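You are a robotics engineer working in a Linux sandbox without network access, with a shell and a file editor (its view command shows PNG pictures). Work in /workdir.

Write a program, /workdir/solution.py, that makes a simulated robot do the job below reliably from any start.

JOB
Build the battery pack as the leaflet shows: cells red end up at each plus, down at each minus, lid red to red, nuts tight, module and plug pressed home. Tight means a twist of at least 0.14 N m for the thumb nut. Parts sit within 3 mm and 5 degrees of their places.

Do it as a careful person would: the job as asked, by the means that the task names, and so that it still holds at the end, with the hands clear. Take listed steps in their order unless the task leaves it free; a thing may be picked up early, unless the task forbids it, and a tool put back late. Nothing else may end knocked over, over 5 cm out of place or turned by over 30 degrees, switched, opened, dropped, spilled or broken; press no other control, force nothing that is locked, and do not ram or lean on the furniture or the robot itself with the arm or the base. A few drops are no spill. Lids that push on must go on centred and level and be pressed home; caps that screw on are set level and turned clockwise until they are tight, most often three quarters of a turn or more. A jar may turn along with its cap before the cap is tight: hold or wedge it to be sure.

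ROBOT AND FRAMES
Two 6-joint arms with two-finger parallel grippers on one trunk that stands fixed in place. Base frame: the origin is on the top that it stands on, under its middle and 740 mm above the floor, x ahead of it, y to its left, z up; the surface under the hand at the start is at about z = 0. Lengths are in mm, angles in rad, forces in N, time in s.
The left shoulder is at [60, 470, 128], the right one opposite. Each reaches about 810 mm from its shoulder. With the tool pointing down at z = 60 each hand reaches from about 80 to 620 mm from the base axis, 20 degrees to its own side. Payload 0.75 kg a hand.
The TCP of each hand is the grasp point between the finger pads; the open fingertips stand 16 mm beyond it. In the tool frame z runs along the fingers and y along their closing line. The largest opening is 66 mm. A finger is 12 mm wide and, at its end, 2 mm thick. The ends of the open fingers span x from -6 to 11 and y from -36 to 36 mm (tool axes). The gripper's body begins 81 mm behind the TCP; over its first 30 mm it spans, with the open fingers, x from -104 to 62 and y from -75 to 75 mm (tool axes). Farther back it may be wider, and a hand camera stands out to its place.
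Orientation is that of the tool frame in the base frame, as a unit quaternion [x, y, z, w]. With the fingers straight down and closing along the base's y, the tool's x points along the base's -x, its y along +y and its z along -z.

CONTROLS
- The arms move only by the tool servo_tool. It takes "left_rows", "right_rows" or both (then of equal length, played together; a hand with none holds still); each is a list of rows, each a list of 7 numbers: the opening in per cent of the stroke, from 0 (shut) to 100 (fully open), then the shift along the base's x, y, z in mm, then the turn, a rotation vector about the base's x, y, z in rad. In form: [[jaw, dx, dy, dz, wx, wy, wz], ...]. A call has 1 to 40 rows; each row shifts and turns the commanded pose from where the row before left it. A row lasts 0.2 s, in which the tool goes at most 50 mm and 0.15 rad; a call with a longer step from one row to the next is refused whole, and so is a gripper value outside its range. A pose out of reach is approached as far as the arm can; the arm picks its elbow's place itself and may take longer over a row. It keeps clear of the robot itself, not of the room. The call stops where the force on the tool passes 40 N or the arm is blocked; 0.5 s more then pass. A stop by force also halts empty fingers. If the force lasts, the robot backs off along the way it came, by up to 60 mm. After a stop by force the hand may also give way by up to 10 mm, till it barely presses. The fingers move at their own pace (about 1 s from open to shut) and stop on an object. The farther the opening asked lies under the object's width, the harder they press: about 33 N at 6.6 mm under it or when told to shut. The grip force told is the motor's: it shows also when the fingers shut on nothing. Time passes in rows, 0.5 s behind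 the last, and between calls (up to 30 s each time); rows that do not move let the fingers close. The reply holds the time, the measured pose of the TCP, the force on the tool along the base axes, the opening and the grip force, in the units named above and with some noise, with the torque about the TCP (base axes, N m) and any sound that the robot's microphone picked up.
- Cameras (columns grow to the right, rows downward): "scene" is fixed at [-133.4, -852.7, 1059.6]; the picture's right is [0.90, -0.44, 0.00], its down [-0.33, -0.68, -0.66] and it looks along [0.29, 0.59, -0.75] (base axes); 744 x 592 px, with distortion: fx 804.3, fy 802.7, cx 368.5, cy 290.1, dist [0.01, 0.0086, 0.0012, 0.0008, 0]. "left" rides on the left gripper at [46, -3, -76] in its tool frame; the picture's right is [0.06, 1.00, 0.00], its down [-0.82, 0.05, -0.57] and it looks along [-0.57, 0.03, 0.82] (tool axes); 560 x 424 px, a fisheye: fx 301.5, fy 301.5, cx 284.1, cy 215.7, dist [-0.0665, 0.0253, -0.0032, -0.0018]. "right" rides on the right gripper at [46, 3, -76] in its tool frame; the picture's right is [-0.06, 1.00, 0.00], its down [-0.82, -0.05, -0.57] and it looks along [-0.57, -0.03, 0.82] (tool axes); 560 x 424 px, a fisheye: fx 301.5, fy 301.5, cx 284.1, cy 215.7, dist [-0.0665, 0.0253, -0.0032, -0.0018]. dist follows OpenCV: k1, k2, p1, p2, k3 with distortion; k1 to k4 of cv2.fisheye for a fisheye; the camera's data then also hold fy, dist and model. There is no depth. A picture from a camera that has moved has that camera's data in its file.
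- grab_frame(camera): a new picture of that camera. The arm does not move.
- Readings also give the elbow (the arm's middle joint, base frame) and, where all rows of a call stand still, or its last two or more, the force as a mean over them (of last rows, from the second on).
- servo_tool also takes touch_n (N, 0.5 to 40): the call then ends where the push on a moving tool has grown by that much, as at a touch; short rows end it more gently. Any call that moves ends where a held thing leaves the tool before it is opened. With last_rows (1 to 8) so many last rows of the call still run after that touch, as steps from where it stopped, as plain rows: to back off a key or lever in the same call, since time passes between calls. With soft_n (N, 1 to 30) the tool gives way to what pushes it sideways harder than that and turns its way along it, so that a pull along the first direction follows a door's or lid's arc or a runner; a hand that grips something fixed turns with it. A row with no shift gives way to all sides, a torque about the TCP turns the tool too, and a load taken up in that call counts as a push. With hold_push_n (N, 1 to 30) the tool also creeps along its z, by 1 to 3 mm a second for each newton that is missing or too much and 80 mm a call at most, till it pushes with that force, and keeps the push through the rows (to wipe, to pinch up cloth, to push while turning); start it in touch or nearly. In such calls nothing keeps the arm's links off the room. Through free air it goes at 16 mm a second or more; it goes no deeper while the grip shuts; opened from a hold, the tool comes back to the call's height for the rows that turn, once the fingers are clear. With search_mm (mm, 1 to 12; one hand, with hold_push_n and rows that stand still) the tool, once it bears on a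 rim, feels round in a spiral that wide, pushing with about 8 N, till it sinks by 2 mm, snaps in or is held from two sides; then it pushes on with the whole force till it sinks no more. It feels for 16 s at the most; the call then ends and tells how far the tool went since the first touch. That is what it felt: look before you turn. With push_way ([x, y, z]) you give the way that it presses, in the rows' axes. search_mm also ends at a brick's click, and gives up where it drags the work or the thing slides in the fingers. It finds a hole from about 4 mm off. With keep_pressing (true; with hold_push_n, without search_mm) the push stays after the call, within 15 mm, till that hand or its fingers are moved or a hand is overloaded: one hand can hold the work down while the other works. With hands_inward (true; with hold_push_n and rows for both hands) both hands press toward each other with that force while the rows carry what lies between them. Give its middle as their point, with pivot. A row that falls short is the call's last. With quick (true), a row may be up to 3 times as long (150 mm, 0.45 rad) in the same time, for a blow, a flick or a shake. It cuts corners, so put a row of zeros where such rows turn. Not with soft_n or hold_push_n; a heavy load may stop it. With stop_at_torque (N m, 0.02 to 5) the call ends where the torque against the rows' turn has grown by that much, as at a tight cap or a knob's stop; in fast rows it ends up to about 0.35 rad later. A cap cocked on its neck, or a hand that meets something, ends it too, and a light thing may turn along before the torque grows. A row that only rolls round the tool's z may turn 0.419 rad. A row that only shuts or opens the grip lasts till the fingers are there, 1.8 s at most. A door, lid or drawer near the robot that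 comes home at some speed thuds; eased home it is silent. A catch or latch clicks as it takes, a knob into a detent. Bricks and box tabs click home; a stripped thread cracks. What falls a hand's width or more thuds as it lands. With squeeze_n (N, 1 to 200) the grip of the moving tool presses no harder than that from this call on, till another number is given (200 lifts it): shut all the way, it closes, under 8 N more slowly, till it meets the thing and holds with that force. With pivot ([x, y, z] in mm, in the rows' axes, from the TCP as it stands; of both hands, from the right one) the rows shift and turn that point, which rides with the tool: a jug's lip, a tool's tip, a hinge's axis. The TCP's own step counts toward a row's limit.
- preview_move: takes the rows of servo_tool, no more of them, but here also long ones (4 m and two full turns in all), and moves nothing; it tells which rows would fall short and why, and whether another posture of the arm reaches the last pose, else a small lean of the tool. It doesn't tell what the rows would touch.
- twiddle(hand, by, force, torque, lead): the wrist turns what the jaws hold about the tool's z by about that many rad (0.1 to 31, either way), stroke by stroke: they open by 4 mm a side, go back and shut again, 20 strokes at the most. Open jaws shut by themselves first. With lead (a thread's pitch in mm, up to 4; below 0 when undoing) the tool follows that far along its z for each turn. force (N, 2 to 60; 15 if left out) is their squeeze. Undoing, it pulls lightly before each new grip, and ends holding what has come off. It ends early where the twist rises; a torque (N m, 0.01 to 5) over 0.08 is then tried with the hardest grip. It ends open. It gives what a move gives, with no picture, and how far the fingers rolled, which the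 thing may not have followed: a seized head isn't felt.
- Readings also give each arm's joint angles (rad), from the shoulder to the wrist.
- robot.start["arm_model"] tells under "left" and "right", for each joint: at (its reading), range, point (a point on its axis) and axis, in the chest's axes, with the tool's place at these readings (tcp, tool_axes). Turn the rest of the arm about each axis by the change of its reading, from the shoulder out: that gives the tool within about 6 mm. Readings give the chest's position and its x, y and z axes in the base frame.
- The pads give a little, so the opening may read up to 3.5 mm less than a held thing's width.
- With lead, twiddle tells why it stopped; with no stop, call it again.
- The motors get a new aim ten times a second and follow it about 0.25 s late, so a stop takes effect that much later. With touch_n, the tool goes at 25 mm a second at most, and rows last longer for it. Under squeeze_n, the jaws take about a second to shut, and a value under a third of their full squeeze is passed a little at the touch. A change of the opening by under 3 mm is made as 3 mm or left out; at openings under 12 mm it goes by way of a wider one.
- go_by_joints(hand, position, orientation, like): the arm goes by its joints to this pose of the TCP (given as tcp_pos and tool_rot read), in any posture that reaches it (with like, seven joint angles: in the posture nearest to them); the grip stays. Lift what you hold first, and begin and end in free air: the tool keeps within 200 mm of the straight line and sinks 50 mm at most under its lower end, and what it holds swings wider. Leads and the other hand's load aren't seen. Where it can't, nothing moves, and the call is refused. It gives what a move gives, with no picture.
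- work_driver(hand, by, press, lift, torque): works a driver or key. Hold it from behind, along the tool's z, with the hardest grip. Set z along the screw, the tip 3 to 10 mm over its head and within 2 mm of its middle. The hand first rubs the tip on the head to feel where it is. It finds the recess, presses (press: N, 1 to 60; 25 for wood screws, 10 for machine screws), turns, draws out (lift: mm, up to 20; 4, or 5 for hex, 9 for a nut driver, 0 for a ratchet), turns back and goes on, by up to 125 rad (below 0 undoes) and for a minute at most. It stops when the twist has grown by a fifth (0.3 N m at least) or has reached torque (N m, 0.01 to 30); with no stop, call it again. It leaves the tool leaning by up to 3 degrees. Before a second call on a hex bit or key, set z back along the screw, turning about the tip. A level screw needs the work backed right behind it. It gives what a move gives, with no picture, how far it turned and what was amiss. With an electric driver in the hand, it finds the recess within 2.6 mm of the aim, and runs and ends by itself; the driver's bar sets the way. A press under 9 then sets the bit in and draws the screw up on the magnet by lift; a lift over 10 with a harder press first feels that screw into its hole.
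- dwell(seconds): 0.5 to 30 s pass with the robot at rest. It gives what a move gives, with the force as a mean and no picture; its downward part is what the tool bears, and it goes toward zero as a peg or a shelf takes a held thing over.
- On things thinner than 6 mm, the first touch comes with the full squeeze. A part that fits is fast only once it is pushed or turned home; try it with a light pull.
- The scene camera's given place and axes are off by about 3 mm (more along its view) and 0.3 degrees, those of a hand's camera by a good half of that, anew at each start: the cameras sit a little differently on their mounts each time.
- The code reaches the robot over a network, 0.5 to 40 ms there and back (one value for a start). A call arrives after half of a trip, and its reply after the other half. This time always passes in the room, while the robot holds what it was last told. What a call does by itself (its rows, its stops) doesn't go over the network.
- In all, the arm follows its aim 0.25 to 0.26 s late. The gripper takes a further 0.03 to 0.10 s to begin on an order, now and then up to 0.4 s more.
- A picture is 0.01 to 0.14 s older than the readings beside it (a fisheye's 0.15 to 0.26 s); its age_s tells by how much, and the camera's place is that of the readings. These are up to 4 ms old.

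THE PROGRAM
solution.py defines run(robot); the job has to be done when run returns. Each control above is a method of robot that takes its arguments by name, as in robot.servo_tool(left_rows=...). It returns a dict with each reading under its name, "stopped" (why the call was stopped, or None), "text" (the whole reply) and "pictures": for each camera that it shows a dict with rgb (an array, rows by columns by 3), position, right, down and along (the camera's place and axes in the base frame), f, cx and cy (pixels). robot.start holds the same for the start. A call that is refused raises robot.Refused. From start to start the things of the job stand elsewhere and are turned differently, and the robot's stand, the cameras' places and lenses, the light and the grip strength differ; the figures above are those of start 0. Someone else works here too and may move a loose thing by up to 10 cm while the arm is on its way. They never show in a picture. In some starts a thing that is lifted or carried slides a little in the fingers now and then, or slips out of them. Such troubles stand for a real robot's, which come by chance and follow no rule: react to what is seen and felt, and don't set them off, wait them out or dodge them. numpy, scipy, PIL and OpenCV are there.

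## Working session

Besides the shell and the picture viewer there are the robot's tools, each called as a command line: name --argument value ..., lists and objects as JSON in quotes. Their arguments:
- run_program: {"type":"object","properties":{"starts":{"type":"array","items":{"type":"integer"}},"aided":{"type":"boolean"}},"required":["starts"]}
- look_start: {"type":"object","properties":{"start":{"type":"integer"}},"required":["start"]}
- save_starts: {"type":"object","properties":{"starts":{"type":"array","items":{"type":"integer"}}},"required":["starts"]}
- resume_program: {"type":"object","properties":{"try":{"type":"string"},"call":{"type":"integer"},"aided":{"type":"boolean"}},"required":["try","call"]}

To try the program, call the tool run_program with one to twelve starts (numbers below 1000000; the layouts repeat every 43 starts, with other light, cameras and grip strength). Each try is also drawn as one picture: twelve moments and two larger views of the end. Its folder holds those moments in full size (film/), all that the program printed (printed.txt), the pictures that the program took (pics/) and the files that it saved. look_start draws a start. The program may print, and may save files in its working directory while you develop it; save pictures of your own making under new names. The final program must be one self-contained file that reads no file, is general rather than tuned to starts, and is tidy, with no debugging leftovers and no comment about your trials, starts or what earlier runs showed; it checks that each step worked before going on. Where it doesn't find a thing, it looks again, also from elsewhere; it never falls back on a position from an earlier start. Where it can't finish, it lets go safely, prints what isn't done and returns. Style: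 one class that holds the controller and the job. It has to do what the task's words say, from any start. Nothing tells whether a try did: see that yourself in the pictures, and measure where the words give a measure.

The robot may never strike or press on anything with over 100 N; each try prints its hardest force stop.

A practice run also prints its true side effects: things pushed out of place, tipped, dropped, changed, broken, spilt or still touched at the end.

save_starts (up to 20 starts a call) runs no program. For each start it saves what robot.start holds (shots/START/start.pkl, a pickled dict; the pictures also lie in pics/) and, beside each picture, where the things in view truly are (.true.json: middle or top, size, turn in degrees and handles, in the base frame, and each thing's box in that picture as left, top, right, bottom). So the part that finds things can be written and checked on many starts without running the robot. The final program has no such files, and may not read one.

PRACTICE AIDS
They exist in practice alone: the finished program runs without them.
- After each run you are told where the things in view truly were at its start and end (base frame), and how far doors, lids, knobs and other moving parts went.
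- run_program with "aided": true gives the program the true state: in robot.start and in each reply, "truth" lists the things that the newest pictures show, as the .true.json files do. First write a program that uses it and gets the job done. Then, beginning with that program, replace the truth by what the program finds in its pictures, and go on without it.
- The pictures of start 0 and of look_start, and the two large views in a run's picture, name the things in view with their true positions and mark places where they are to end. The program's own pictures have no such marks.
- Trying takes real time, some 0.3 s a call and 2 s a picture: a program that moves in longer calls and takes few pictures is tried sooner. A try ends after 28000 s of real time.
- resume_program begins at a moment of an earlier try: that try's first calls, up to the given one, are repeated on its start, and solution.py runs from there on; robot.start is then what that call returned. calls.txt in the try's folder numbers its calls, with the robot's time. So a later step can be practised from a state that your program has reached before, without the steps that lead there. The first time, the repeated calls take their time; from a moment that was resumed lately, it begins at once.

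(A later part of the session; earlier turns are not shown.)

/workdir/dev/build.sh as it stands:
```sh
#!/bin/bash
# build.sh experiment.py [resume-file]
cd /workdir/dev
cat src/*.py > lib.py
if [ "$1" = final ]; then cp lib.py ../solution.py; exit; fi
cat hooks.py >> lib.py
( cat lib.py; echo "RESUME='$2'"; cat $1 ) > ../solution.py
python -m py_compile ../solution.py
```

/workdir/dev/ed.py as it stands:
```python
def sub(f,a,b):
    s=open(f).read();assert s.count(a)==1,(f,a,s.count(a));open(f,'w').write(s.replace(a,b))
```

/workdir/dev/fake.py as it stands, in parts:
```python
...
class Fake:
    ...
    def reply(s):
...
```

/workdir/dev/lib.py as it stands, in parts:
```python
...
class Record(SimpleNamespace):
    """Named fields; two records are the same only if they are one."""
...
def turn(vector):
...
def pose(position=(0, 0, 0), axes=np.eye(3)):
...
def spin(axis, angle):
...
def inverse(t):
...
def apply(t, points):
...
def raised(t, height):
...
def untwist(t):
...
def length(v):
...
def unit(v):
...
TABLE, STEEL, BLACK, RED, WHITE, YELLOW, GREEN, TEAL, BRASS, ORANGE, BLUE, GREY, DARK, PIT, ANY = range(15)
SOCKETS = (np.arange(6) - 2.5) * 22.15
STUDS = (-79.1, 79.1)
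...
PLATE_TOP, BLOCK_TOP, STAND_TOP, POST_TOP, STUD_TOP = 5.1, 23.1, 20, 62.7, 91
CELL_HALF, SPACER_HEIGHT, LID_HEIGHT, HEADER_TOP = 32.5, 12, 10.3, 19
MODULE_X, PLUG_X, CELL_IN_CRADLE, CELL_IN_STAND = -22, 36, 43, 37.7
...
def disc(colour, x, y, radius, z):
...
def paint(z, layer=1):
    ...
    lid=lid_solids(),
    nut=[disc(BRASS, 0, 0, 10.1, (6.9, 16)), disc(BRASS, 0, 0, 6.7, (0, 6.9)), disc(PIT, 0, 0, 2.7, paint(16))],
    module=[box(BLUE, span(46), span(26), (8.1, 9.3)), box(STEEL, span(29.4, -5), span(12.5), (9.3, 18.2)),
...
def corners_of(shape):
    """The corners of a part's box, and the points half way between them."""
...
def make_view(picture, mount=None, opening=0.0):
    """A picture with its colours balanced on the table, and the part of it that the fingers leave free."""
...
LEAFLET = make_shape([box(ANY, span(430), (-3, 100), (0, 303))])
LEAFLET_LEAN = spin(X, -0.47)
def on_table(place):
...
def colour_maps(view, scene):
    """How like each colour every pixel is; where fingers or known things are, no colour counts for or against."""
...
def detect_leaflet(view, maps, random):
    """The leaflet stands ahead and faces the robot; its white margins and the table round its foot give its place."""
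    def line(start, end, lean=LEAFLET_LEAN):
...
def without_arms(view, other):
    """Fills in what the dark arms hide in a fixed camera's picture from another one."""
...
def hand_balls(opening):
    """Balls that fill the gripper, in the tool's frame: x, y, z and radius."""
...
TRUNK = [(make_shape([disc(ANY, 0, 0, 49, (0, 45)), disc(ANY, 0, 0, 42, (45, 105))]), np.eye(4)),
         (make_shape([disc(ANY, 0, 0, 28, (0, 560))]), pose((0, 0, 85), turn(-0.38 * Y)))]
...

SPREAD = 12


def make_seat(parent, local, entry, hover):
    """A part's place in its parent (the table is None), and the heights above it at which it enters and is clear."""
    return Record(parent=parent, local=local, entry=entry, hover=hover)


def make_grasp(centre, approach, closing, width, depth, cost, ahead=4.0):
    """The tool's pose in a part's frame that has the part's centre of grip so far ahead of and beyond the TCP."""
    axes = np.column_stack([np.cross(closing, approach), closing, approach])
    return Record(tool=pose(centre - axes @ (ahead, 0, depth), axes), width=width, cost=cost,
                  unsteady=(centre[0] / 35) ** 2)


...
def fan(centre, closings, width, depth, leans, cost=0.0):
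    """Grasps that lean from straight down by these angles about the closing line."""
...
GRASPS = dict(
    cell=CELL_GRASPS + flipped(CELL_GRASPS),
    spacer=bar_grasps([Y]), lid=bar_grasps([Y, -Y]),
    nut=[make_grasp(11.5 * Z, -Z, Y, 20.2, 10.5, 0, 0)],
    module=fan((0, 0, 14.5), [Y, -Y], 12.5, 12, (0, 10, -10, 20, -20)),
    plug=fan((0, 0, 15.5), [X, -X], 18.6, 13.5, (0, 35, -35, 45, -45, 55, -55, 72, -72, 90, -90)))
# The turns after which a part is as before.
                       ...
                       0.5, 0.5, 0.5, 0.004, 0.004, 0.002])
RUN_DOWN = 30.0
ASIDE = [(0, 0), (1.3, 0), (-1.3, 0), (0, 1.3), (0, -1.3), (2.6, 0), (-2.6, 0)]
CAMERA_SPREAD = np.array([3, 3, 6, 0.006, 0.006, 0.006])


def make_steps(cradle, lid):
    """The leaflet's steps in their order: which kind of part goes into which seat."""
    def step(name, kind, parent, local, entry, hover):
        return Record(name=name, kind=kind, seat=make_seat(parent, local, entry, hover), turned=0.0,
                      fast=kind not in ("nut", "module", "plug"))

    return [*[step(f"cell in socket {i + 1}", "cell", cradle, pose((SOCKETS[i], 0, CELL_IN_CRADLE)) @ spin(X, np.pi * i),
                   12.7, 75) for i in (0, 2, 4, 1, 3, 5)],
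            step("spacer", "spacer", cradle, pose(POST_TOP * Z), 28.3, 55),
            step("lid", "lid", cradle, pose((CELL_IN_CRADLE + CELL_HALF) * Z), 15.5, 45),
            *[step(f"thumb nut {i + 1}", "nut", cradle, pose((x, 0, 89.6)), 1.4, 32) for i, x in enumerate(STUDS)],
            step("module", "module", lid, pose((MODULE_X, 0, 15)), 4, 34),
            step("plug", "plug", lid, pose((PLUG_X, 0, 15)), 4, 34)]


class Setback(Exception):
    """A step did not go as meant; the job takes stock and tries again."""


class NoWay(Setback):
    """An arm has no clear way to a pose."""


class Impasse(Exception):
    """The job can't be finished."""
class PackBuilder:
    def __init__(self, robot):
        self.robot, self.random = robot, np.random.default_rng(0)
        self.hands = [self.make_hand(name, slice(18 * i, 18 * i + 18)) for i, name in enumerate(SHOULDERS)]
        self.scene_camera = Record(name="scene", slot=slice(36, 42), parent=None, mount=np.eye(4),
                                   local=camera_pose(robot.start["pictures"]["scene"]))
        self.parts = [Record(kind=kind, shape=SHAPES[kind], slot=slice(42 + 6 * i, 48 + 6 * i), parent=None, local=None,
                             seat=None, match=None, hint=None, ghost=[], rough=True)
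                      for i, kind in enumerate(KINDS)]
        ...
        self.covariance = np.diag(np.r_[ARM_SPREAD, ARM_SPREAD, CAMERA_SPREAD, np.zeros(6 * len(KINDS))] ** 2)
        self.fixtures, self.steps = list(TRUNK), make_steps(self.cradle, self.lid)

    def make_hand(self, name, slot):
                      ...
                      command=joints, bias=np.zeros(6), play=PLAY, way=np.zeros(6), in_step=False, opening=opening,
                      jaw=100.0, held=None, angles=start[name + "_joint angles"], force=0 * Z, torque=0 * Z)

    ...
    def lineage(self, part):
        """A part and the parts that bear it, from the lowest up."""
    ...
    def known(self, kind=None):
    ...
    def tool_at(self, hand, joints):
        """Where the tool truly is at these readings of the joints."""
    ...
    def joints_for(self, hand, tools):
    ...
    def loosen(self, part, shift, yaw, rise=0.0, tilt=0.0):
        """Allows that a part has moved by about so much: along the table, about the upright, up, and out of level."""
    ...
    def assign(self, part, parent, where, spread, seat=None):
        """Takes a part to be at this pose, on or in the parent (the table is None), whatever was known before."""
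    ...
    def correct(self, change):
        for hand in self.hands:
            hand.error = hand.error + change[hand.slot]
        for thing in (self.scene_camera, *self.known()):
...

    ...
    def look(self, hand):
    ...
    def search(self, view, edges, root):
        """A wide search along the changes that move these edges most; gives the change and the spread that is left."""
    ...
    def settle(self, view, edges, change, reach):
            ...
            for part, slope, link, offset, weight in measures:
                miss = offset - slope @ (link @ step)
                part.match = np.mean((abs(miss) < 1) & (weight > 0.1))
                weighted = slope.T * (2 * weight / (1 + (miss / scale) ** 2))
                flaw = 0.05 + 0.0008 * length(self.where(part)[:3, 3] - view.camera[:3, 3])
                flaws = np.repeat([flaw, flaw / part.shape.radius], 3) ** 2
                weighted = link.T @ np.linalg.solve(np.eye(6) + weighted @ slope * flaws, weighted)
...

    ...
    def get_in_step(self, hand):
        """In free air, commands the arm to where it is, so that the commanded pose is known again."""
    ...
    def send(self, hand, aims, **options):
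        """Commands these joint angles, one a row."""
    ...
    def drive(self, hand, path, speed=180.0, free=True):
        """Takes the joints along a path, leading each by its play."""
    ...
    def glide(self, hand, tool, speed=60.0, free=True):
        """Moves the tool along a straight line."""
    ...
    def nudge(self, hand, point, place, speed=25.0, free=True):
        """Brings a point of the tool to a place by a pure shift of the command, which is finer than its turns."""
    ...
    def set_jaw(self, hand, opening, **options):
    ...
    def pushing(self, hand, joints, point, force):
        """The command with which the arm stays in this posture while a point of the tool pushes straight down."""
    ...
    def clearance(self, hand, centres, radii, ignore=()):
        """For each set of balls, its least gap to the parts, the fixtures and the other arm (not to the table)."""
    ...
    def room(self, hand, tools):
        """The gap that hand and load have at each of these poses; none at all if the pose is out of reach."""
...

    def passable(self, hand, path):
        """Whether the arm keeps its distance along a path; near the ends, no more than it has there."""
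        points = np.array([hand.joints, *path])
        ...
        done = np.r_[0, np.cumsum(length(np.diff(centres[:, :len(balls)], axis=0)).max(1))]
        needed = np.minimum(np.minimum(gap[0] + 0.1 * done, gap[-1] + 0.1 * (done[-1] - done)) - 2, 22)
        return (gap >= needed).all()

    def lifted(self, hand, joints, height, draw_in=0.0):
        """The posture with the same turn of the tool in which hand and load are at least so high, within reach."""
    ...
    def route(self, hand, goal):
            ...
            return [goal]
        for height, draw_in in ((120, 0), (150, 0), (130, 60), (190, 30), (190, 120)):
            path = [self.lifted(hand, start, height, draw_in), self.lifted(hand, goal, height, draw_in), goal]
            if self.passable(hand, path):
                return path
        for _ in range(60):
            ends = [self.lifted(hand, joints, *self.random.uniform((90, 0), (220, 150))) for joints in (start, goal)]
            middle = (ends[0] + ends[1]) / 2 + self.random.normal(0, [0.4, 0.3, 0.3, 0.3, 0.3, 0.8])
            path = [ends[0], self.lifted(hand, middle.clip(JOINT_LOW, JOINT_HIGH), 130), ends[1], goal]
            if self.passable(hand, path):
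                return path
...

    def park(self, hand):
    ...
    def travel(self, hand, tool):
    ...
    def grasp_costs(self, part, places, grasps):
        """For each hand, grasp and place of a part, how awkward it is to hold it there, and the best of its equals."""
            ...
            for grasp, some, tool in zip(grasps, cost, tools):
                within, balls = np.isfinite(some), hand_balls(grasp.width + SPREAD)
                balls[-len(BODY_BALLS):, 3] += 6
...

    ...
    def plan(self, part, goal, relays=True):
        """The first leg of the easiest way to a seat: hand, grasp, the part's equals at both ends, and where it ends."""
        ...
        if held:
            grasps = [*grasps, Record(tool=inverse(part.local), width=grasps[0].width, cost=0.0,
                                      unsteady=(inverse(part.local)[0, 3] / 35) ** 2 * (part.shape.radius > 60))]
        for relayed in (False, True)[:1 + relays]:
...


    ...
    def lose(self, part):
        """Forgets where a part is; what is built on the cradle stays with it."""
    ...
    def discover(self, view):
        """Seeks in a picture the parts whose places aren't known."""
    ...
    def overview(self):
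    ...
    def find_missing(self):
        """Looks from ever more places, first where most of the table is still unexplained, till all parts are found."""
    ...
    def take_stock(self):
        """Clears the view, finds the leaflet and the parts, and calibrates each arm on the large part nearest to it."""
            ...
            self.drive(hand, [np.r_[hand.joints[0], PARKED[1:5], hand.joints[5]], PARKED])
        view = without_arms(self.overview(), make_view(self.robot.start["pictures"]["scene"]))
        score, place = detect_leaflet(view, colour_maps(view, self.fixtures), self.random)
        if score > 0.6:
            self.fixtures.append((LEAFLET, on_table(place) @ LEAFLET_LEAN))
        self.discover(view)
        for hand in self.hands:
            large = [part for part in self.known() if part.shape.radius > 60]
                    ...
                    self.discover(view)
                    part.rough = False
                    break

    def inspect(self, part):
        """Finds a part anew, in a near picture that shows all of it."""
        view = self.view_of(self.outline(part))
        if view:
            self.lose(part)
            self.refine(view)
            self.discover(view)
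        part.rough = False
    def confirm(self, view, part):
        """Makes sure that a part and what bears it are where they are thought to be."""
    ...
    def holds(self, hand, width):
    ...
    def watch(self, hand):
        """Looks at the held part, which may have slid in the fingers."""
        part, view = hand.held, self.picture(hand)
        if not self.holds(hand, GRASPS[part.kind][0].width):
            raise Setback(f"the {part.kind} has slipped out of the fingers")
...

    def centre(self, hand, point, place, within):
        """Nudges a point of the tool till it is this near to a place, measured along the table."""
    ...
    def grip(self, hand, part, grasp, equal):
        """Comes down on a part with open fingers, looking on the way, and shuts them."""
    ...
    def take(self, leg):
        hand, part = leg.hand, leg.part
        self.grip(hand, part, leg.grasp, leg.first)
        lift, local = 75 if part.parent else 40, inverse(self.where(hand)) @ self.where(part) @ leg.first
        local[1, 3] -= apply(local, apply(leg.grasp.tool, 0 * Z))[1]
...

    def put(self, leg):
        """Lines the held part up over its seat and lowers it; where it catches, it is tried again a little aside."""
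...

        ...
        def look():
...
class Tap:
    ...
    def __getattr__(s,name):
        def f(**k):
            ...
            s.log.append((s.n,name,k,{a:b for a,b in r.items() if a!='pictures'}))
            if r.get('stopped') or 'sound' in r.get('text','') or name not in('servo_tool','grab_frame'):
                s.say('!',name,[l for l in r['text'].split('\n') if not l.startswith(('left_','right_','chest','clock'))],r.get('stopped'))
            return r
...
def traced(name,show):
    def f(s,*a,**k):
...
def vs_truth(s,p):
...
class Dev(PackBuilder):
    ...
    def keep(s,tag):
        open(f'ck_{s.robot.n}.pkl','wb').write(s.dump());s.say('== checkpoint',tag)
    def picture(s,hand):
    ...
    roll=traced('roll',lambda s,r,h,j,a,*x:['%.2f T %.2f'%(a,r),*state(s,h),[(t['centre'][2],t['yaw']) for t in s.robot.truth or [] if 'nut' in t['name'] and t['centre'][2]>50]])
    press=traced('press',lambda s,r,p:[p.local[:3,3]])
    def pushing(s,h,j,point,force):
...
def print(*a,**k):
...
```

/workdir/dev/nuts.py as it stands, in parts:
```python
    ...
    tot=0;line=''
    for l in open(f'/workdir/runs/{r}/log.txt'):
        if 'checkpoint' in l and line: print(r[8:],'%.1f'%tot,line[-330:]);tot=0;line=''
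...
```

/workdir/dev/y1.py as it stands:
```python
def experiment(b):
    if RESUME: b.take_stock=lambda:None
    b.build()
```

View /workdir/dev/m1.png

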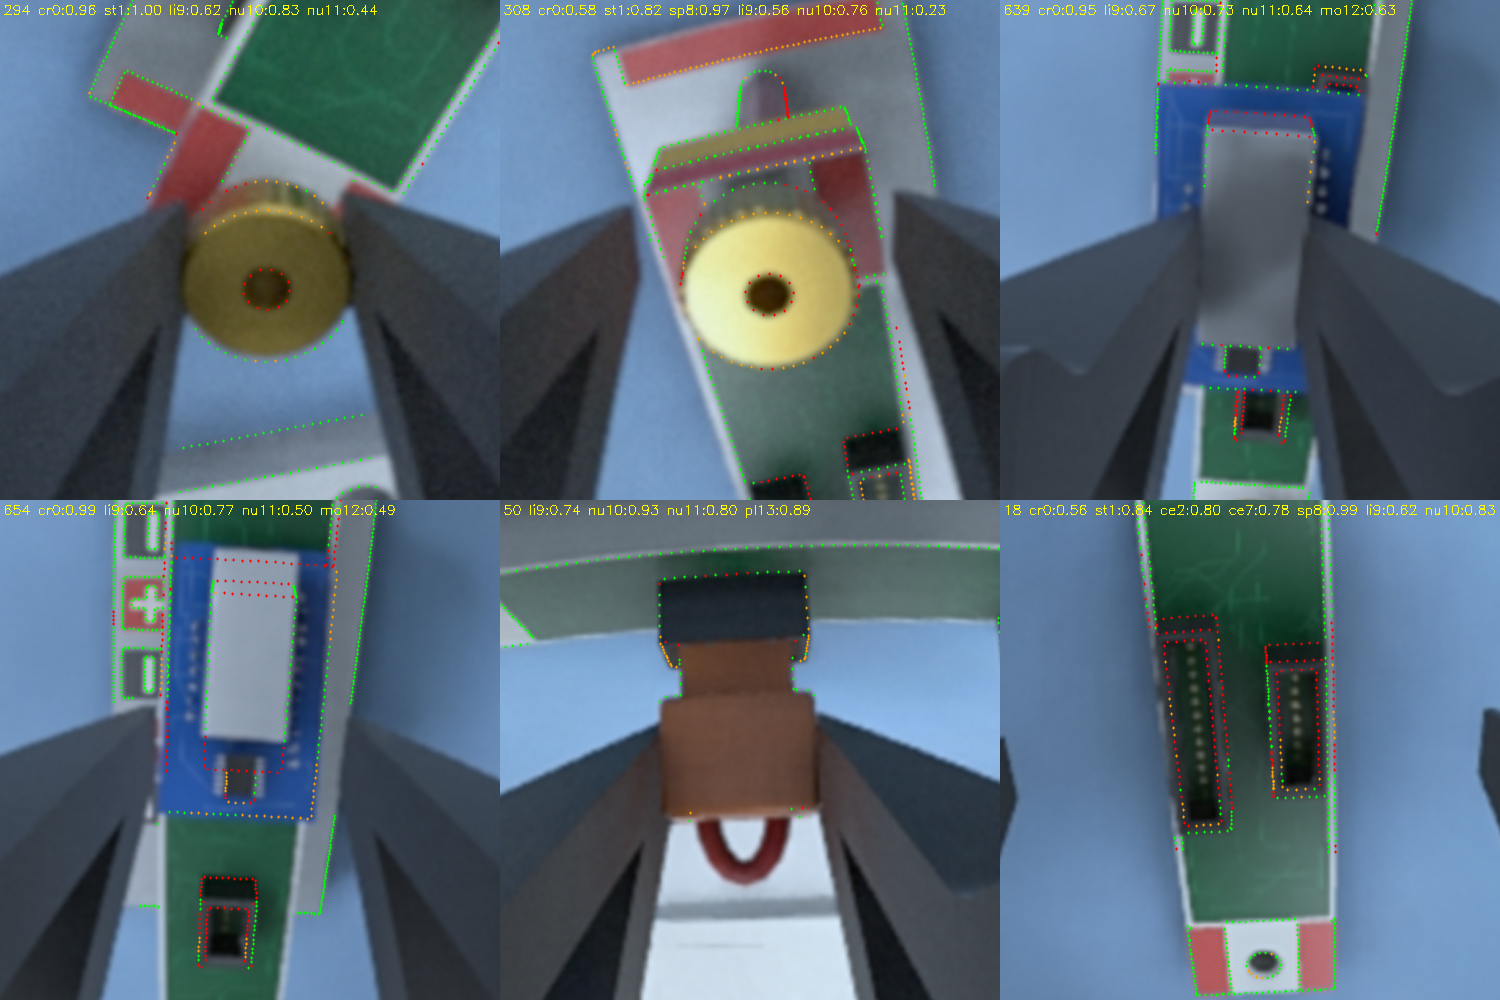

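```bash
cd /workdir/dev; export OMP_NUM_THREADS=1; python - <<'E'
from ed import sub
sub('src/20_parts.py',"disc(BRASS, 0, 0, 10.1, (6.9, 16)), disc(BRASS, 0, 0, 6.7, (0, 6.9)), disc(PIT, 0, 0, 2.7, paint(16))","disc(BRASS, 0, 0, 9.85, (6.9, 16)), disc(BRASS, 0, 0, 6.7, (0, 6.9)), disc(ANY, 0, 0, 2.6, paint(16))")
sub('src/50_state.py','''                miss = offset - slope @ (link @ step)
                part.match = np.mean((abs(miss) < 1) & (weight > 0.1))
                weighted = slope.T * (2 * weight / (1 + (miss / scale) ** 2))
                flaw = 0.05 + 0.0008 * length(self.where(part)[:3, 3] - view.camera[:3, 3])
''','''                miss, distance = offset - slope @ (link @ step), length(self.where(part)[:3, 3] - view.camera[:3, 3])
                part.match = np.mean((abs(miss) < max(1, 0.45 * view.lens.f[0] / distance)) & (weight > 0.1))
                weighted, flaw = slope.T * (2 * weight / (1 + (miss / scale) ** 2)), 0.05 + 0.0008 * distance
''')
# grasps
sub('src/45_grasps.py','''SPREAD = 12


''','')
sub('src/45_grasps.py','''    return Record(tool=pose(centre - axes @ (ahead, 0, depth), axes), width=width, cost=cost,
                  unsteady=(centre[0] / 35) ** 2)''','''    return Record(tool=pose(centre - axes @ (ahead, 0, depth), axes), width=width, opening=width + min(12, 0.7 * width),
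                  cost=cost, unsteady=(centre[0] / 35) ** 2)''')
sub('src/45_grasps.py','''    nut=[make_grasp(11.5 * Z, -Z, Y, 20.2, 10.5, 0, 0)],
    module=fan((0, 0, 14.5), [Y, -Y], 12.5, 12, (0, 10, -10, 20, -20)),
    plug=fan((0, 0, 15.5), [X, -X], 18.6, 13.5, (0, 35, -35, 45, -45, 55, -55, 72, -72, 90, -90)))''','''    nut=fan((0, 0, 11.5), [Y], 20.2, 10.5, (0, 15, -15, 30, -30, 45, -45)),
    module=fan((0, 0, 14.5), [Y, -Y], 12.5, 12, [0]) + fan((0, 0, 15), [Y, -Y], 12.5, 13.3, (15, -15, 30, -30), 0.1),
    plug=fan((0, 0, 15.5), [X, -X], 18.6, 13.5, [0, *np.outer((35, 45, 55, 72, 90, 108, 125), (1, -1)).ravel()]))
TURNING_GRASP = make_grasp(11.5 * Z, -Z, Y, 20.2, 10.5, 0, 0)''')
s=open('src/60_plan.py').read()
s=s.replace('hand_balls(grasp.width + SPREAD)','hand_balls(grasp.opening)')
s=s.replace('''    def passable(self, hand, path):
        """Whether the arm keeps its distance along a path; near the ends, no more than it has there."""''','''    def passable(self, hand, path, gain=0.1):
        """Whether the arm keeps its distance along a path: from what it has at the ends, it must gain so much a mm."""''')
s=s.replace("gap[0] + 0.1 * done, gap[-1] + 0.1 * (done[-1] - done)","gap[0] + gain * done, gap[-1] + gain * (done[-1] - done)")
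s=s.replace('''        for height, draw_in in ((120, 0), (150, 0), (130, 60), (190, 30), (190, 120)):
            path = [self.lifted(hand, start, height, draw_in), self.lifted(hand, goal, height, draw_in), goal]
            if self.passable(hand, path):
                return path
        for _ in range(60):''','''        for gain in (0.1, 0.04):
            for height, draw_in in ((120, 0), (150, 0), (130, 60), (190, 30), (190, 120)):
                path = [self.lifted(hand, start, height, draw_in), self.lifted(hand, goal, height, draw_in), goal]
                if self.passable(hand, path, gain):
                    return path
        for _ in range(60):''')
s=s.replace('''ends[1], goal]
            if self.passable(hand, path):''','''ends[1], goal]
            if self.passable(hand, path, 0.03):''')
s=s.replace('''            grasps = [*grasps, Record(tool=inverse(part.local), width=grasps[0].width, cost=0.0,
                                      unsteady=(inverse(part.local)[0, 3] / 35) ** 2 * (part.shape.radius > 60))]''','''            grasps = [*grasps, Record(**{**vars(part.parent.leg.grasp), "tool": inverse(part.local)})]''')
open('src/60_plan.py','w').write(s)
s=open('src/50_state.py').read()
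a=s.index('RUN_DOWN');b=s.index('class Setback')
s=s[:a]+'''CAMERA_SPREAD = np.array([3, 3, 6, 0.006, 0.006, 0.006])
PUSH_FITS = ("module", "plug")
RUN_DOWN = 34.0
ASIDE = [(0, 0), (1.3, 0), (-1.3, 0), (0, 1.3), (0, -1.3), (2.6, 0), (-2.6, 0)]


def make_steps(cradle, lid):
    """The leaflet's steps in their order: a kind of part goes into a seat, or the nut in a seat is tightened."""
    def step(name, kind, parent, local, entry, hover):
        return Record(name=name, kind=kind, seat=make_seat(parent, local, entry, hover), tight=None)

    def tightening(name, nut):
        return Record(name=name, kind="nut", seat=nut.seat, tight=False)

    first, second = (step(f"set on thumb nut {i + 1}", "nut", cradle, pose((x, 0, 89.6)), 1.4, 32)
                     for i, x in enumerate(STUDS))
    return [*[step(f"put a cell into socket {i + 1}", "cell", cradle,
                   pose((SOCKETS[i], 0, CELL_IN_CRADLE)) @ spin(X, np.pi * i), 12.7, 75) for i in (0, 2, 4, 1, 3, 5)],
            step("put on the spacer", "spacer", cradle, pose(POST_TOP * Z), 28.3, 55),
            step("put on the lid", "lid", cradle, pose((CELL_IN_CRADLE + CELL_HALF) * Z), 15.5, 45),
            first, tightening("tighten thumb nut 1", first), second, tightening("tighten thumb nut 2", second),
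            tightening("pull thumb nut 1 tight again", first),
            step("press in the module", "module", lid, pose((MODULE_X, 0, 11.2)), 7.8, 38),
            step("press in the plug", "plug", lid, pose((PLUG_X, 0, 11.2)), 7.8, 38)]


'''+s[b:]
s=s.replace("jaw=100.0, held=None,","jaw=100.0, held=None, leg=None,")
s=s.replace("self.fixtures, self.steps = list(TRUNK), make_steps(self.cradle, self.lid)","self.fixtures, self.steps, self.snaps = list(TRUNK), make_steps(self.cradle, self.lid), 0")
open('src/50_state.py','w').write(s)
sub('src/45_grasps.py',"entry=entry, hover=hover)","entry=entry, hover=hover, turned=0.0)")
sub('src/55_motion.py','''        for hand in self.hands:
            axes = Rot''','''        self.snaps += any(line.startswith("heard") and "snap" in line for line in reply["text"].splitlines())
        for hand in self.hands:
            axes = Rot''')
sub('src/65_find.py','''        view = without_arms(self.overview(), make_view(self.robot.start["pictures"]["scene"]))
        score, place = detect_leaflet(view, colour_maps(view, self.fixtures), self.random)
        if score > 0.6:
            self.fixtures.append((LEAFLET, on_table(place) @ LEAFLET_LEAN))
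        self.discover(view)
''','''        overview = without_arms(self.overview(), make_view(self.robot.start["pictures"]["scene"]))
        self.find_leaflet(overview)
        self.discover(overview)
''')
sub('src/65_find.py','''                    part.rough = False
                    break
''','''                    part.rough = False
                    break
        self.find_leaflet(overview)

    def find_leaflet(self, overview):
        overview.camera = self.where(self.scene_camera)
        score, place = detect_leaflet(overview, colour_maps(overview, TRUNK), self.random)
        if score > 0.6:
            self.fixtures = [*TRUNK, (LEAFLET, on_table(place) @ LEAFLET_LEAN)]
''')
s=open('src/70_skills.py').read()
s=s.replace('grasp.width + SPREAD','grasp.opening')
a=s.index('    def put(self, leg):')
s=s[:a]+'''    def target(self, leg, height=0.0, aside=0 * X):
        return pose(aside + height * Z) @ self.where(leg.seat.parent) @ leg.seat.local @ leg.last

    def misfit(self, leg):
        """How far the part's corners are from where they belong: along the table, and in height."""
        corners = corners_of(leg.part.shape)
        miss = apply(self.where(leg.part), corners) - apply(self.target(leg), corners)
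        return length(miss[:, :2].mean(0)), abs(miss[:, 2]).max()

    def look_at_seat(self, leg):
        for bearer in self.lineage(leg.seat.parent)[:1]:
            self.loosen(bearer, 0.5, 0.005)
        self.confirm(self.watch(leg.hand), leg.seat.parent)

    def put(self, leg):
        """Lines the held part up over its seat and lowers it; where it catches, it is tried again a little aside."""
        hand, part, seat = leg.hand, leg.part, leg.seat
        hand.leg, push_fit = leg, part.kind in PUSH_FITS and seat.parent is self.lid
        sides = (30, -30) if seat.parent and part.shape.radius > 60 else (0,)
        hovers = np.array([self.target(leg, seat.hover) @ pose(side * Y) @ inverse(part.local) for side in sides])
        self.travel(hand, hovers[self.room(hand, hovers).argmax()])
        self.look_at_seat(leg)
        tip = -CELL_HALF * self.target(leg)[2, :3] * (part.kind == "cell" and bool(seat.parent))
        for ahead, across in np.multiply(ASIDE, 0.2 if push_fit else 1):
            self.glide(hand, self.target(leg, seat.entry + 9) @ inverse(part.local))
            self.look_at_seat(leg)
            way = unit(np.cross(self.where(hand)[:3, 1], Z))
            aside = ahead * way + across * np.cross(Z, way)
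            if seat.parent:
                self.glide(hand, self.target(leg, seat.entry + 5, aside) @ inverse(part.local), 20)
                self.centre(hand, apply(part.local, tip), apply(self.target(leg, seat.entry + 3, aside), tip), 0.8)
            if self.press(leg) if push_fit else self.lower(leg, tip, aside):
                return
        raise Setback(f"the {part.kind} doesn't go into its place")

    def lower(self, leg, tip, aside):
        """Lowers the held part's tip in stages, each with a second, harder push if need be; tells if it has arrived."""
        hand, point = leg.hand, apply(leg.part.local, tip)
        for height in np.linspace(leg.seat.entry + 3, -2, 2 + int(leg.seat.entry / 8))[1:]:
            place, aside = apply(self.target(leg, height, aside), tip), 0 * X
            for _ in range(2):
                self.nudge(hand, point, place, free=False)
                if (apply(self.where(hand), point) - place)[2] < 3 - min(height, 0):
                    break
            else:
                return False
        self.look_at_seat(leg)
        return self.misfit(leg)[1] < 3.5

    def press(self, leg):
        """Sets the held part into its socket's mouth and pushes ever harder till it snaps; tells if it is home."""
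        def push(force):
            self.send(hand, np.linspace(hand.command, self.pushing(hand, hand.joints, point, force), 4)[[1, 2, 3, 3, 3]])

        hand, point, snaps = leg.hand, leg.part.local[:3, 3], self.snaps
        self.nudge(hand, point, self.target(leg, leg.seat.entry - 3)[:3, 3], free=False)
        self.look_at_seat(leg)
        if self.snaps == snaps and self.misfit(leg)[0] > 1.2:
            return False
        for force in (10, 15, 20, 25, 30, 36, 42):
            if self.snaps == snaps and hand.force[2] < 28:
                push(force)
        push(15)
        push(0)
        if self.snaps == snaps:
            self.look_at_seat(leg)
        return self.snaps > snaps or self.misfit(leg)[1] < 1.5

    def let_go(self, leg):
        hand, part, seat = leg.hand, leg.part, leg.seat
        where = self.where(seat.parent) @ seat.local
        if seat.parent is None:
            now = self.where(part) @ inverse(leg.last)
            where = pose((*now[:2, 3], where[2, 3]), turn(untwist(now @ inverse(where))[5] * Z) @ where[:3, :3])
        self.assign(part, seat.parent, where, (0.8, 0.01, 1.5, 0.02) if seat.parent else (2, 0.05, 0.05, 0.001), seat)
        hand.held = None
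        self.set_jaw(hand, leg.grasp.opening)

    def release(self, leg):
        """Eases the arm, opens the fingers, draws back and sees whether the part stays in its seat."""
        hand = leg.hand
        self.nudge(hand, 10 * Z, apply(self.where(hand), 10 * Z), free=False)
        self.let_go(leg)
        self.glide(hand, raised(self.where(hand), 40))
        self.confirm(self.look(hand), leg.part)

    # ------------------------------------------------------------ tightening

    def over_nut(self, hand, nut, roll, height=0.0):
        """The posture in which a hand turns a nut, with its last joint at this angle."""
        return np.r_[self.joints_for(hand, raised(self.where(nut) @ TURNING_GRASP.tool, height))[:5], roll]

    def roll_range(self, hand, nut):
        """The longest stretch of the last joint over which the hand keeps clear while it turns a nut."""
        rolls, balls = np.arange(-2.6, 2.61, 0.2), hand_balls(TURNING_GRASP.opening)
        body = balls[balls[:, 2] < -20]
        centres = np.array([apply(self.tool_at(hand, self.over_nut(hand, nut, roll)), body[:, :3]) for roll in rolls])
        gap = self.clearance(None, centres, body[:, 3], [nut])
        clear = np.r_[False, gap >= min(12, np.percentile(gap, 70)), False]
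        starts, ends = np.flatnonzero(np.diff(clear)).reshape(-1, 2).T
        longest = (ends - starts).argmax()
        return rolls[starts[longest]], rolls[ends[longest] - 1]

    def roll(self, hand, joints, angle, pace, push):
        """Turns the last joint on from this posture while pushing down; gives the twist that the wrist then bears."""
        aim, count = self.pushing(hand, np.r_[joints[:5], hand.joints[5]], 0 * Z, push), int(np.ceil(angle / pace))
        aim[5] = hand.command[5]
        self.send(hand, aim + np.outer(np.arange(count + 3).clip(0, count) * angle / count, np.eye(6)[5]))
        return -hand.torque @ self.where(hand)[:3, 2]

    def regrip(self, hand, nut, roll):
        """Opens the fingers, turns the hand back, centres it on the nut and shuts the fingers again."""
        self.set_jaw(hand, TURNING_GRASP.opening)
        self.drive(hand, [self.over_nut(hand, nut, roll)], 400)
        self.loosen(self.cradle, 1, 0.01)
        self.loosen(nut, 0.05, 0, 0.5)
        self.confirm(self.look(hand), nut)
        self.centre(hand, 10 * Z, apply(self.where(nut) @ TURNING_GRASP.tool, 10 * Z), 1.0)
        self.set_jaw(hand, 0)
        if not self.holds(hand, TURNING_GRASP.width):
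            raise Setback("the fingers missed the nut")

    def tighten(self, nut):
        """Runs a nut down in long strokes, feels for its seat in short ones, and pulls it tight with fresh grips."""
        costs = self.grasp_costs(nut, [self.where(nut)], [TURNING_GRASP])[0]
        if np.isinf(costs.min()):
            raise Setback("can't reach a nut from above")
        hand, seat, idle, pulls = self.hands[costs.argmin()], nut.seat, [0.05], 0
        low, high = self.roll_range(hand, nut)
        self.set_jaw(hand, TURNING_GRASP.opening)
        self.travel(hand, self.tool_at(hand, self.over_nut(hand, nut, low, 35)))
        self.confirm(self.look(hand), nut)
        self.glide(hand, self.tool_at(hand, self.over_nut(hand, nut, low)))
        while pulls < 3:
            if seat.turned > 2 * RUN_DOWN:
                raise Impasse("a thumb nut doesn't get tight")
            self.regrip(hand, nut, self.random.uniform(low, low + 0.4))
            posture = hand.joints
            if seat.turned < RUN_DOWN - 0.5:
                angle = min(high - posture[5], RUN_DOWN - seat.turned)
                idle.append(self.roll(hand, posture, angle, 0.3, 3))
                seat.turned += angle
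                continue
            while hand.joints[5] < high:
                seat.turned += 0.2
                if self.roll(hand, posture, 0.2, 0.1, 3) > min(np.median(idle), 0.08) + 0.09:
                    pulls = pulls + 1 if hand.joints[5] < posture[5] + 0.9 else 1
                    self.roll(hand, posture, 0.2, 0.1, 6)
                    break
        self.set_jaw(hand, TURNING_GRASP.opening)
        self.glide(hand, raised(self.where(hand), 35))
        self.confirm(self.look(hand), nut)

    # ------------------------------------------------------------ the job

    def choose(self, step):
        """The easiest next leg for a step, among the loose parts of its kind that point the right way best."""
        loose = [part for part in self.known(step.kind) if all(part.seat is not other.seat for other in self.steps)]
        loose = [part for part in loose if part.parent in self.hands] or loose
        upright = [round(self.where(part)[2, 2] * step.seat.local[2, 2]) for part in loose]
        loose = [part for part, value in zip(loose, upright) if value == max(upright)]
        for part in (self.cradle, *[self.lineage(part)[0] for part in loose]):
            if part.rough and part.parent is None:
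                self.inspect(part)
                return None
        leg = min((self.plan(part, step.seat, relays=False) for part in loose), key=lambda leg: leg.cost)
        if leg.cost > 2.5:
            leg = min((self.plan(part, step.seat) for part in loose), key=lambda leg: leg.cost)
        if np.isinf(leg.cost):
            raise Setback(f"no way to bring the {step.kind} to its place")
        return leg

    def seated(self, step):
        return next((part for part in self.parts if part.seat is step.seat), None)

    def advance(self, step):
        if self.seated(step):
            self.tighten(self.seated(step))
            step.tight = True
        elif leg := self.choose(step):
            if not leg.hand.held:
                self.take(leg)
            self.put(leg)
            self.release(leg)

    def recover(self):
        """After a setback: a part that has reached its seat is let go, empty fingers open, and low hands rise."""
        for hand in self.hands:
            if hand.held and not self.holds(hand, hand.leg.grasp.width):
                self.lose(hand.held)
                hand.held = None
            if hand.held and max(self.misfit(hand.leg)) < 3:
                self.let_go(hand.leg)
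            if not hand.held and hand.jaw == 0:
                self.set_jaw(hand, hand.leg.grasp.opening)
            if self.where(hand)[2, 3] < 150:
                self.glide(hand, raised(self.where(hand), 40), free=False)
            if not hand.in_step:
                self.get_in_step(hand)

    def undone(self):
        return [step for step in self.steps if step.tight is False or not self.seated(step)]

    def build(self):
        self.take_stock()
        setbacks = 0
        while self.undone() and setbacks < 25:
            try:
                self.find_missing()
                self.advance(self.undone()[0])
            except Setback as setback:
                print("Setback:", setback)
                setbacks += 1
                self.recover()
        for hand in self.hands:
            self.park(hand)


def run(robot):
    PackBuilder(robot).build()
'''
s=s.replace('''        hand, part = leg.hand, leg.part
        self.grip(''','''        hand, part = leg.hand, leg.part
        hand.leg = leg
        self.grip(''')
s=s.replace("self.holds(hand, GRASPS[part.kind][0].width)","self.holds(hand, hand.leg.grasp.width)")
open('src/70_skills.py','w').write(s)
sub('hooks.py',"    press=traced('press',lambda s,r,p:[p.local[:3,3]])","    press=traced('press',lambda s,r,l:[r,np.round(s.misfit(l),1),s.snaps])\n    lower=traced('lower',lambda s,r,l,*a:[r,np.round(s.misfit(l),1)])\n    find_leaflet=traced('leaflet',lambda s,r,v:[apply(s.fixtures[-1][1],(0,0,149)).round(),np.degrees(untwist(s.fixtures[-1][1]@inverse(LEAFLET_LEAN))[5]).round(),[(t['centre'],t['yaw']) for t in s.robot.start.get('truth',[]) if 'leaf' in t['name']],s.cradle.local is not None and vs_truth(s,s.cradle)])")
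sub('hooks.py',"if r.get('stopped') or 'sound' in r.get('text','')","if r.get('stopped') or 'heard' in r.get('text','')")
sub('hooks.py',"if not l.startswith(('left_','right_','chest','clock'))]","if not l.startswith(('left','right','chest','clock','stop'))]")
E
./build.sh y1.py; cat fake.py | head -30; grep -n SPREAD src/*.py | grep -v "ARM_\|CAMERA_"; python -m pyflakes lib.py 2>/dev/null | head
```

```text
# kinematic stand-in for the robot: for crash tests only
import sys,os,pickle,json,importlib.util,numpy as np
from scipy.spatial.transform import Rotation
def load_solution(path='/workdir/solution.py'):
    sp=importlib.util.spec_from_file_location('solution',path);m=importlib.util.module_from_spec(sp);sys.modules['solution']=m;sp.loader.exec_module(m);return m
def shot(s):
    d=pickle.load(open(f'/workdir/shots/{s}/start.pkl','rb'));th={}
    for c in ['scene','left','right']:
        f=f'/workdir/shots/{s}/pics/000_{c}.true.json'
        if os.path.exists(f):
            for t in json.load(open(f))['things']: th[(t['name'],tuple(t['centre']))]=t
    d['truth']=list(th.values());return d
class Fake:
    class Refused(Exception): pass
    def __init__(s,n,m):
        s.start=shot(n);s.m=m;s.T={h:m.pose(s.start[h+'_tcp_pos'],Rotation.from_quat(s.start[h+'_tool_rot']).as_matrix()) for h in('left','right')};s.w={h:66.1 for h in s.T}
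        s.M={h:m.inverse(s.T[h])@m.camera_pose(s.start['pictures'][h]) for h in s.T};s.rows=0
    def reply(s):
        r=dict(stopped=None,text='')
        for h,T in s.T.items(): r.update({h+'_tcp_pos':T[:3,3].copy(),h+'_tool_rot':Rotation.from_matrix(T[:3,:3]).as_quat(),h+'_grip_width':s.w[h],h+'_force':np.zeros(3),h+'_torque':np.zeros(3),h+"_finger_force":0,h+"_joint angles":[0]*7})
        return r
    def servo_tool(s,**k):
        for h in s.T:
            for r in k.get(h+'_rows',[]):
                assert np.linalg.norm(r[1:4])<=50 and np.linalg.norm(r[4:])<=.15,r
                s.T[h]=s.m.pose(s.T[h][:3,3]+r[1:4],s.m.turn(r[4:])@s.T[h][:3,:3]);s.w[h]=r[0]*.661;s.rows+=1
        return s.reply()
    def go_by_joints(s,hand,position,orientation,like):
        s.T[hand]=s.m.pose(position,Rotation.from_quat(orientation).as_matrix());return s.reply()
    def preview_move(s,**k): return dict(text='')
```

```bash
cd /workdir/dev; export OMP_NUM_THREADS=1; python - <<'E'
from ed import sub
sub('src/70_skills.py',"if hand.held and max(self.misfit(hand.leg)) < 3:","if hand.held and hand.leg.seat.parent in self.known() and max(self.misfit(hand.leg)) < 3:")
sub('src/70_skills.py',"self.set_jaw(hand, hand.leg.grasp.opening)\n            if self.where","self.set_jaw(hand, hand.opening + 12)\n            if self.where")
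E
./build.sh y1.py; cat > sm.py <<'E'
# sm.py run-prefix : short summary of each start's log
import glob,re,sys
for d in sorted(glob.glob(f'/workdir/runs/{sys.argv[1]}*'),key=lambda d:int(d.split('start')[1])):
    out=[];step=''
    for l in open(d+'/log.txt'):
        n=l.split(' ')[0]
        if 'checkpoint' in l: step=re.sub(r'put a cell into socket |put on the |press in the |thumb |pull | tight again','',l.split('checkpoint ')[1].strip())
        elif 'SETBACK' in l: out.append(f'[{n} {step}] '+l.split('SETBACK ')[1].strip()[:110])
        elif 'heard' in l and not re.search(r"\['heard: snap'\]",l): out.append(f'[{n} {step}] '+re.search(r"heard[^']*",l)[0])
        elif re.match(r'\S*(Error|Impasse|Refused|NoWay)',l): out.append(l.strip()[:150])
    print(d.split('/')[-1],n,step,'|',' ; '.join(out[:int(sys.argv[2]) if len(sys.argv)>2 else 8]))
E
tail -12 fake.py; cd /tmp && timeout 200 python /workdir/dev/fake.py 4 2>&1 | tail -5
```

```text
                s.T[h]=s.m.pose(s.T[h][:3,3]+r[1:4],s.m.turn(r[4:])@s.T[h][:3,:3]);s.w[h]=r[0]*.661;s.rows+=1
        return s.reply()
    def go_by_joints(s,hand,position,orientation,like):
        s.T[hand]=s.m.pose(position,Rotation.from_quat(orientation).as_matrix());return s.reply()
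    def preview_move(s,**k): return dict(text='')
    def grab_frame(s,camera):
        p=dict(s.start['pictures'][camera])
        if camera!='scene':
            C=s.T[camera]@s.M[camera];p.update(position=C[:3,3],right=C[:3,0],down=C[:3,1],along=C[:3,2])
        return dict(pictures={camera:p},truth=[],text='')
if __name__=='__main__':
    os.makedirs('/tmp/fake',exist_ok=True);os.chdir('/tmp/fake');m=load_solution();m.run(Fake(int(sys.argv[1]),m))

AttributeError: type object 'PackBuilder' has no attribute 'leaflet'

0 setbacks; real 0 s
```

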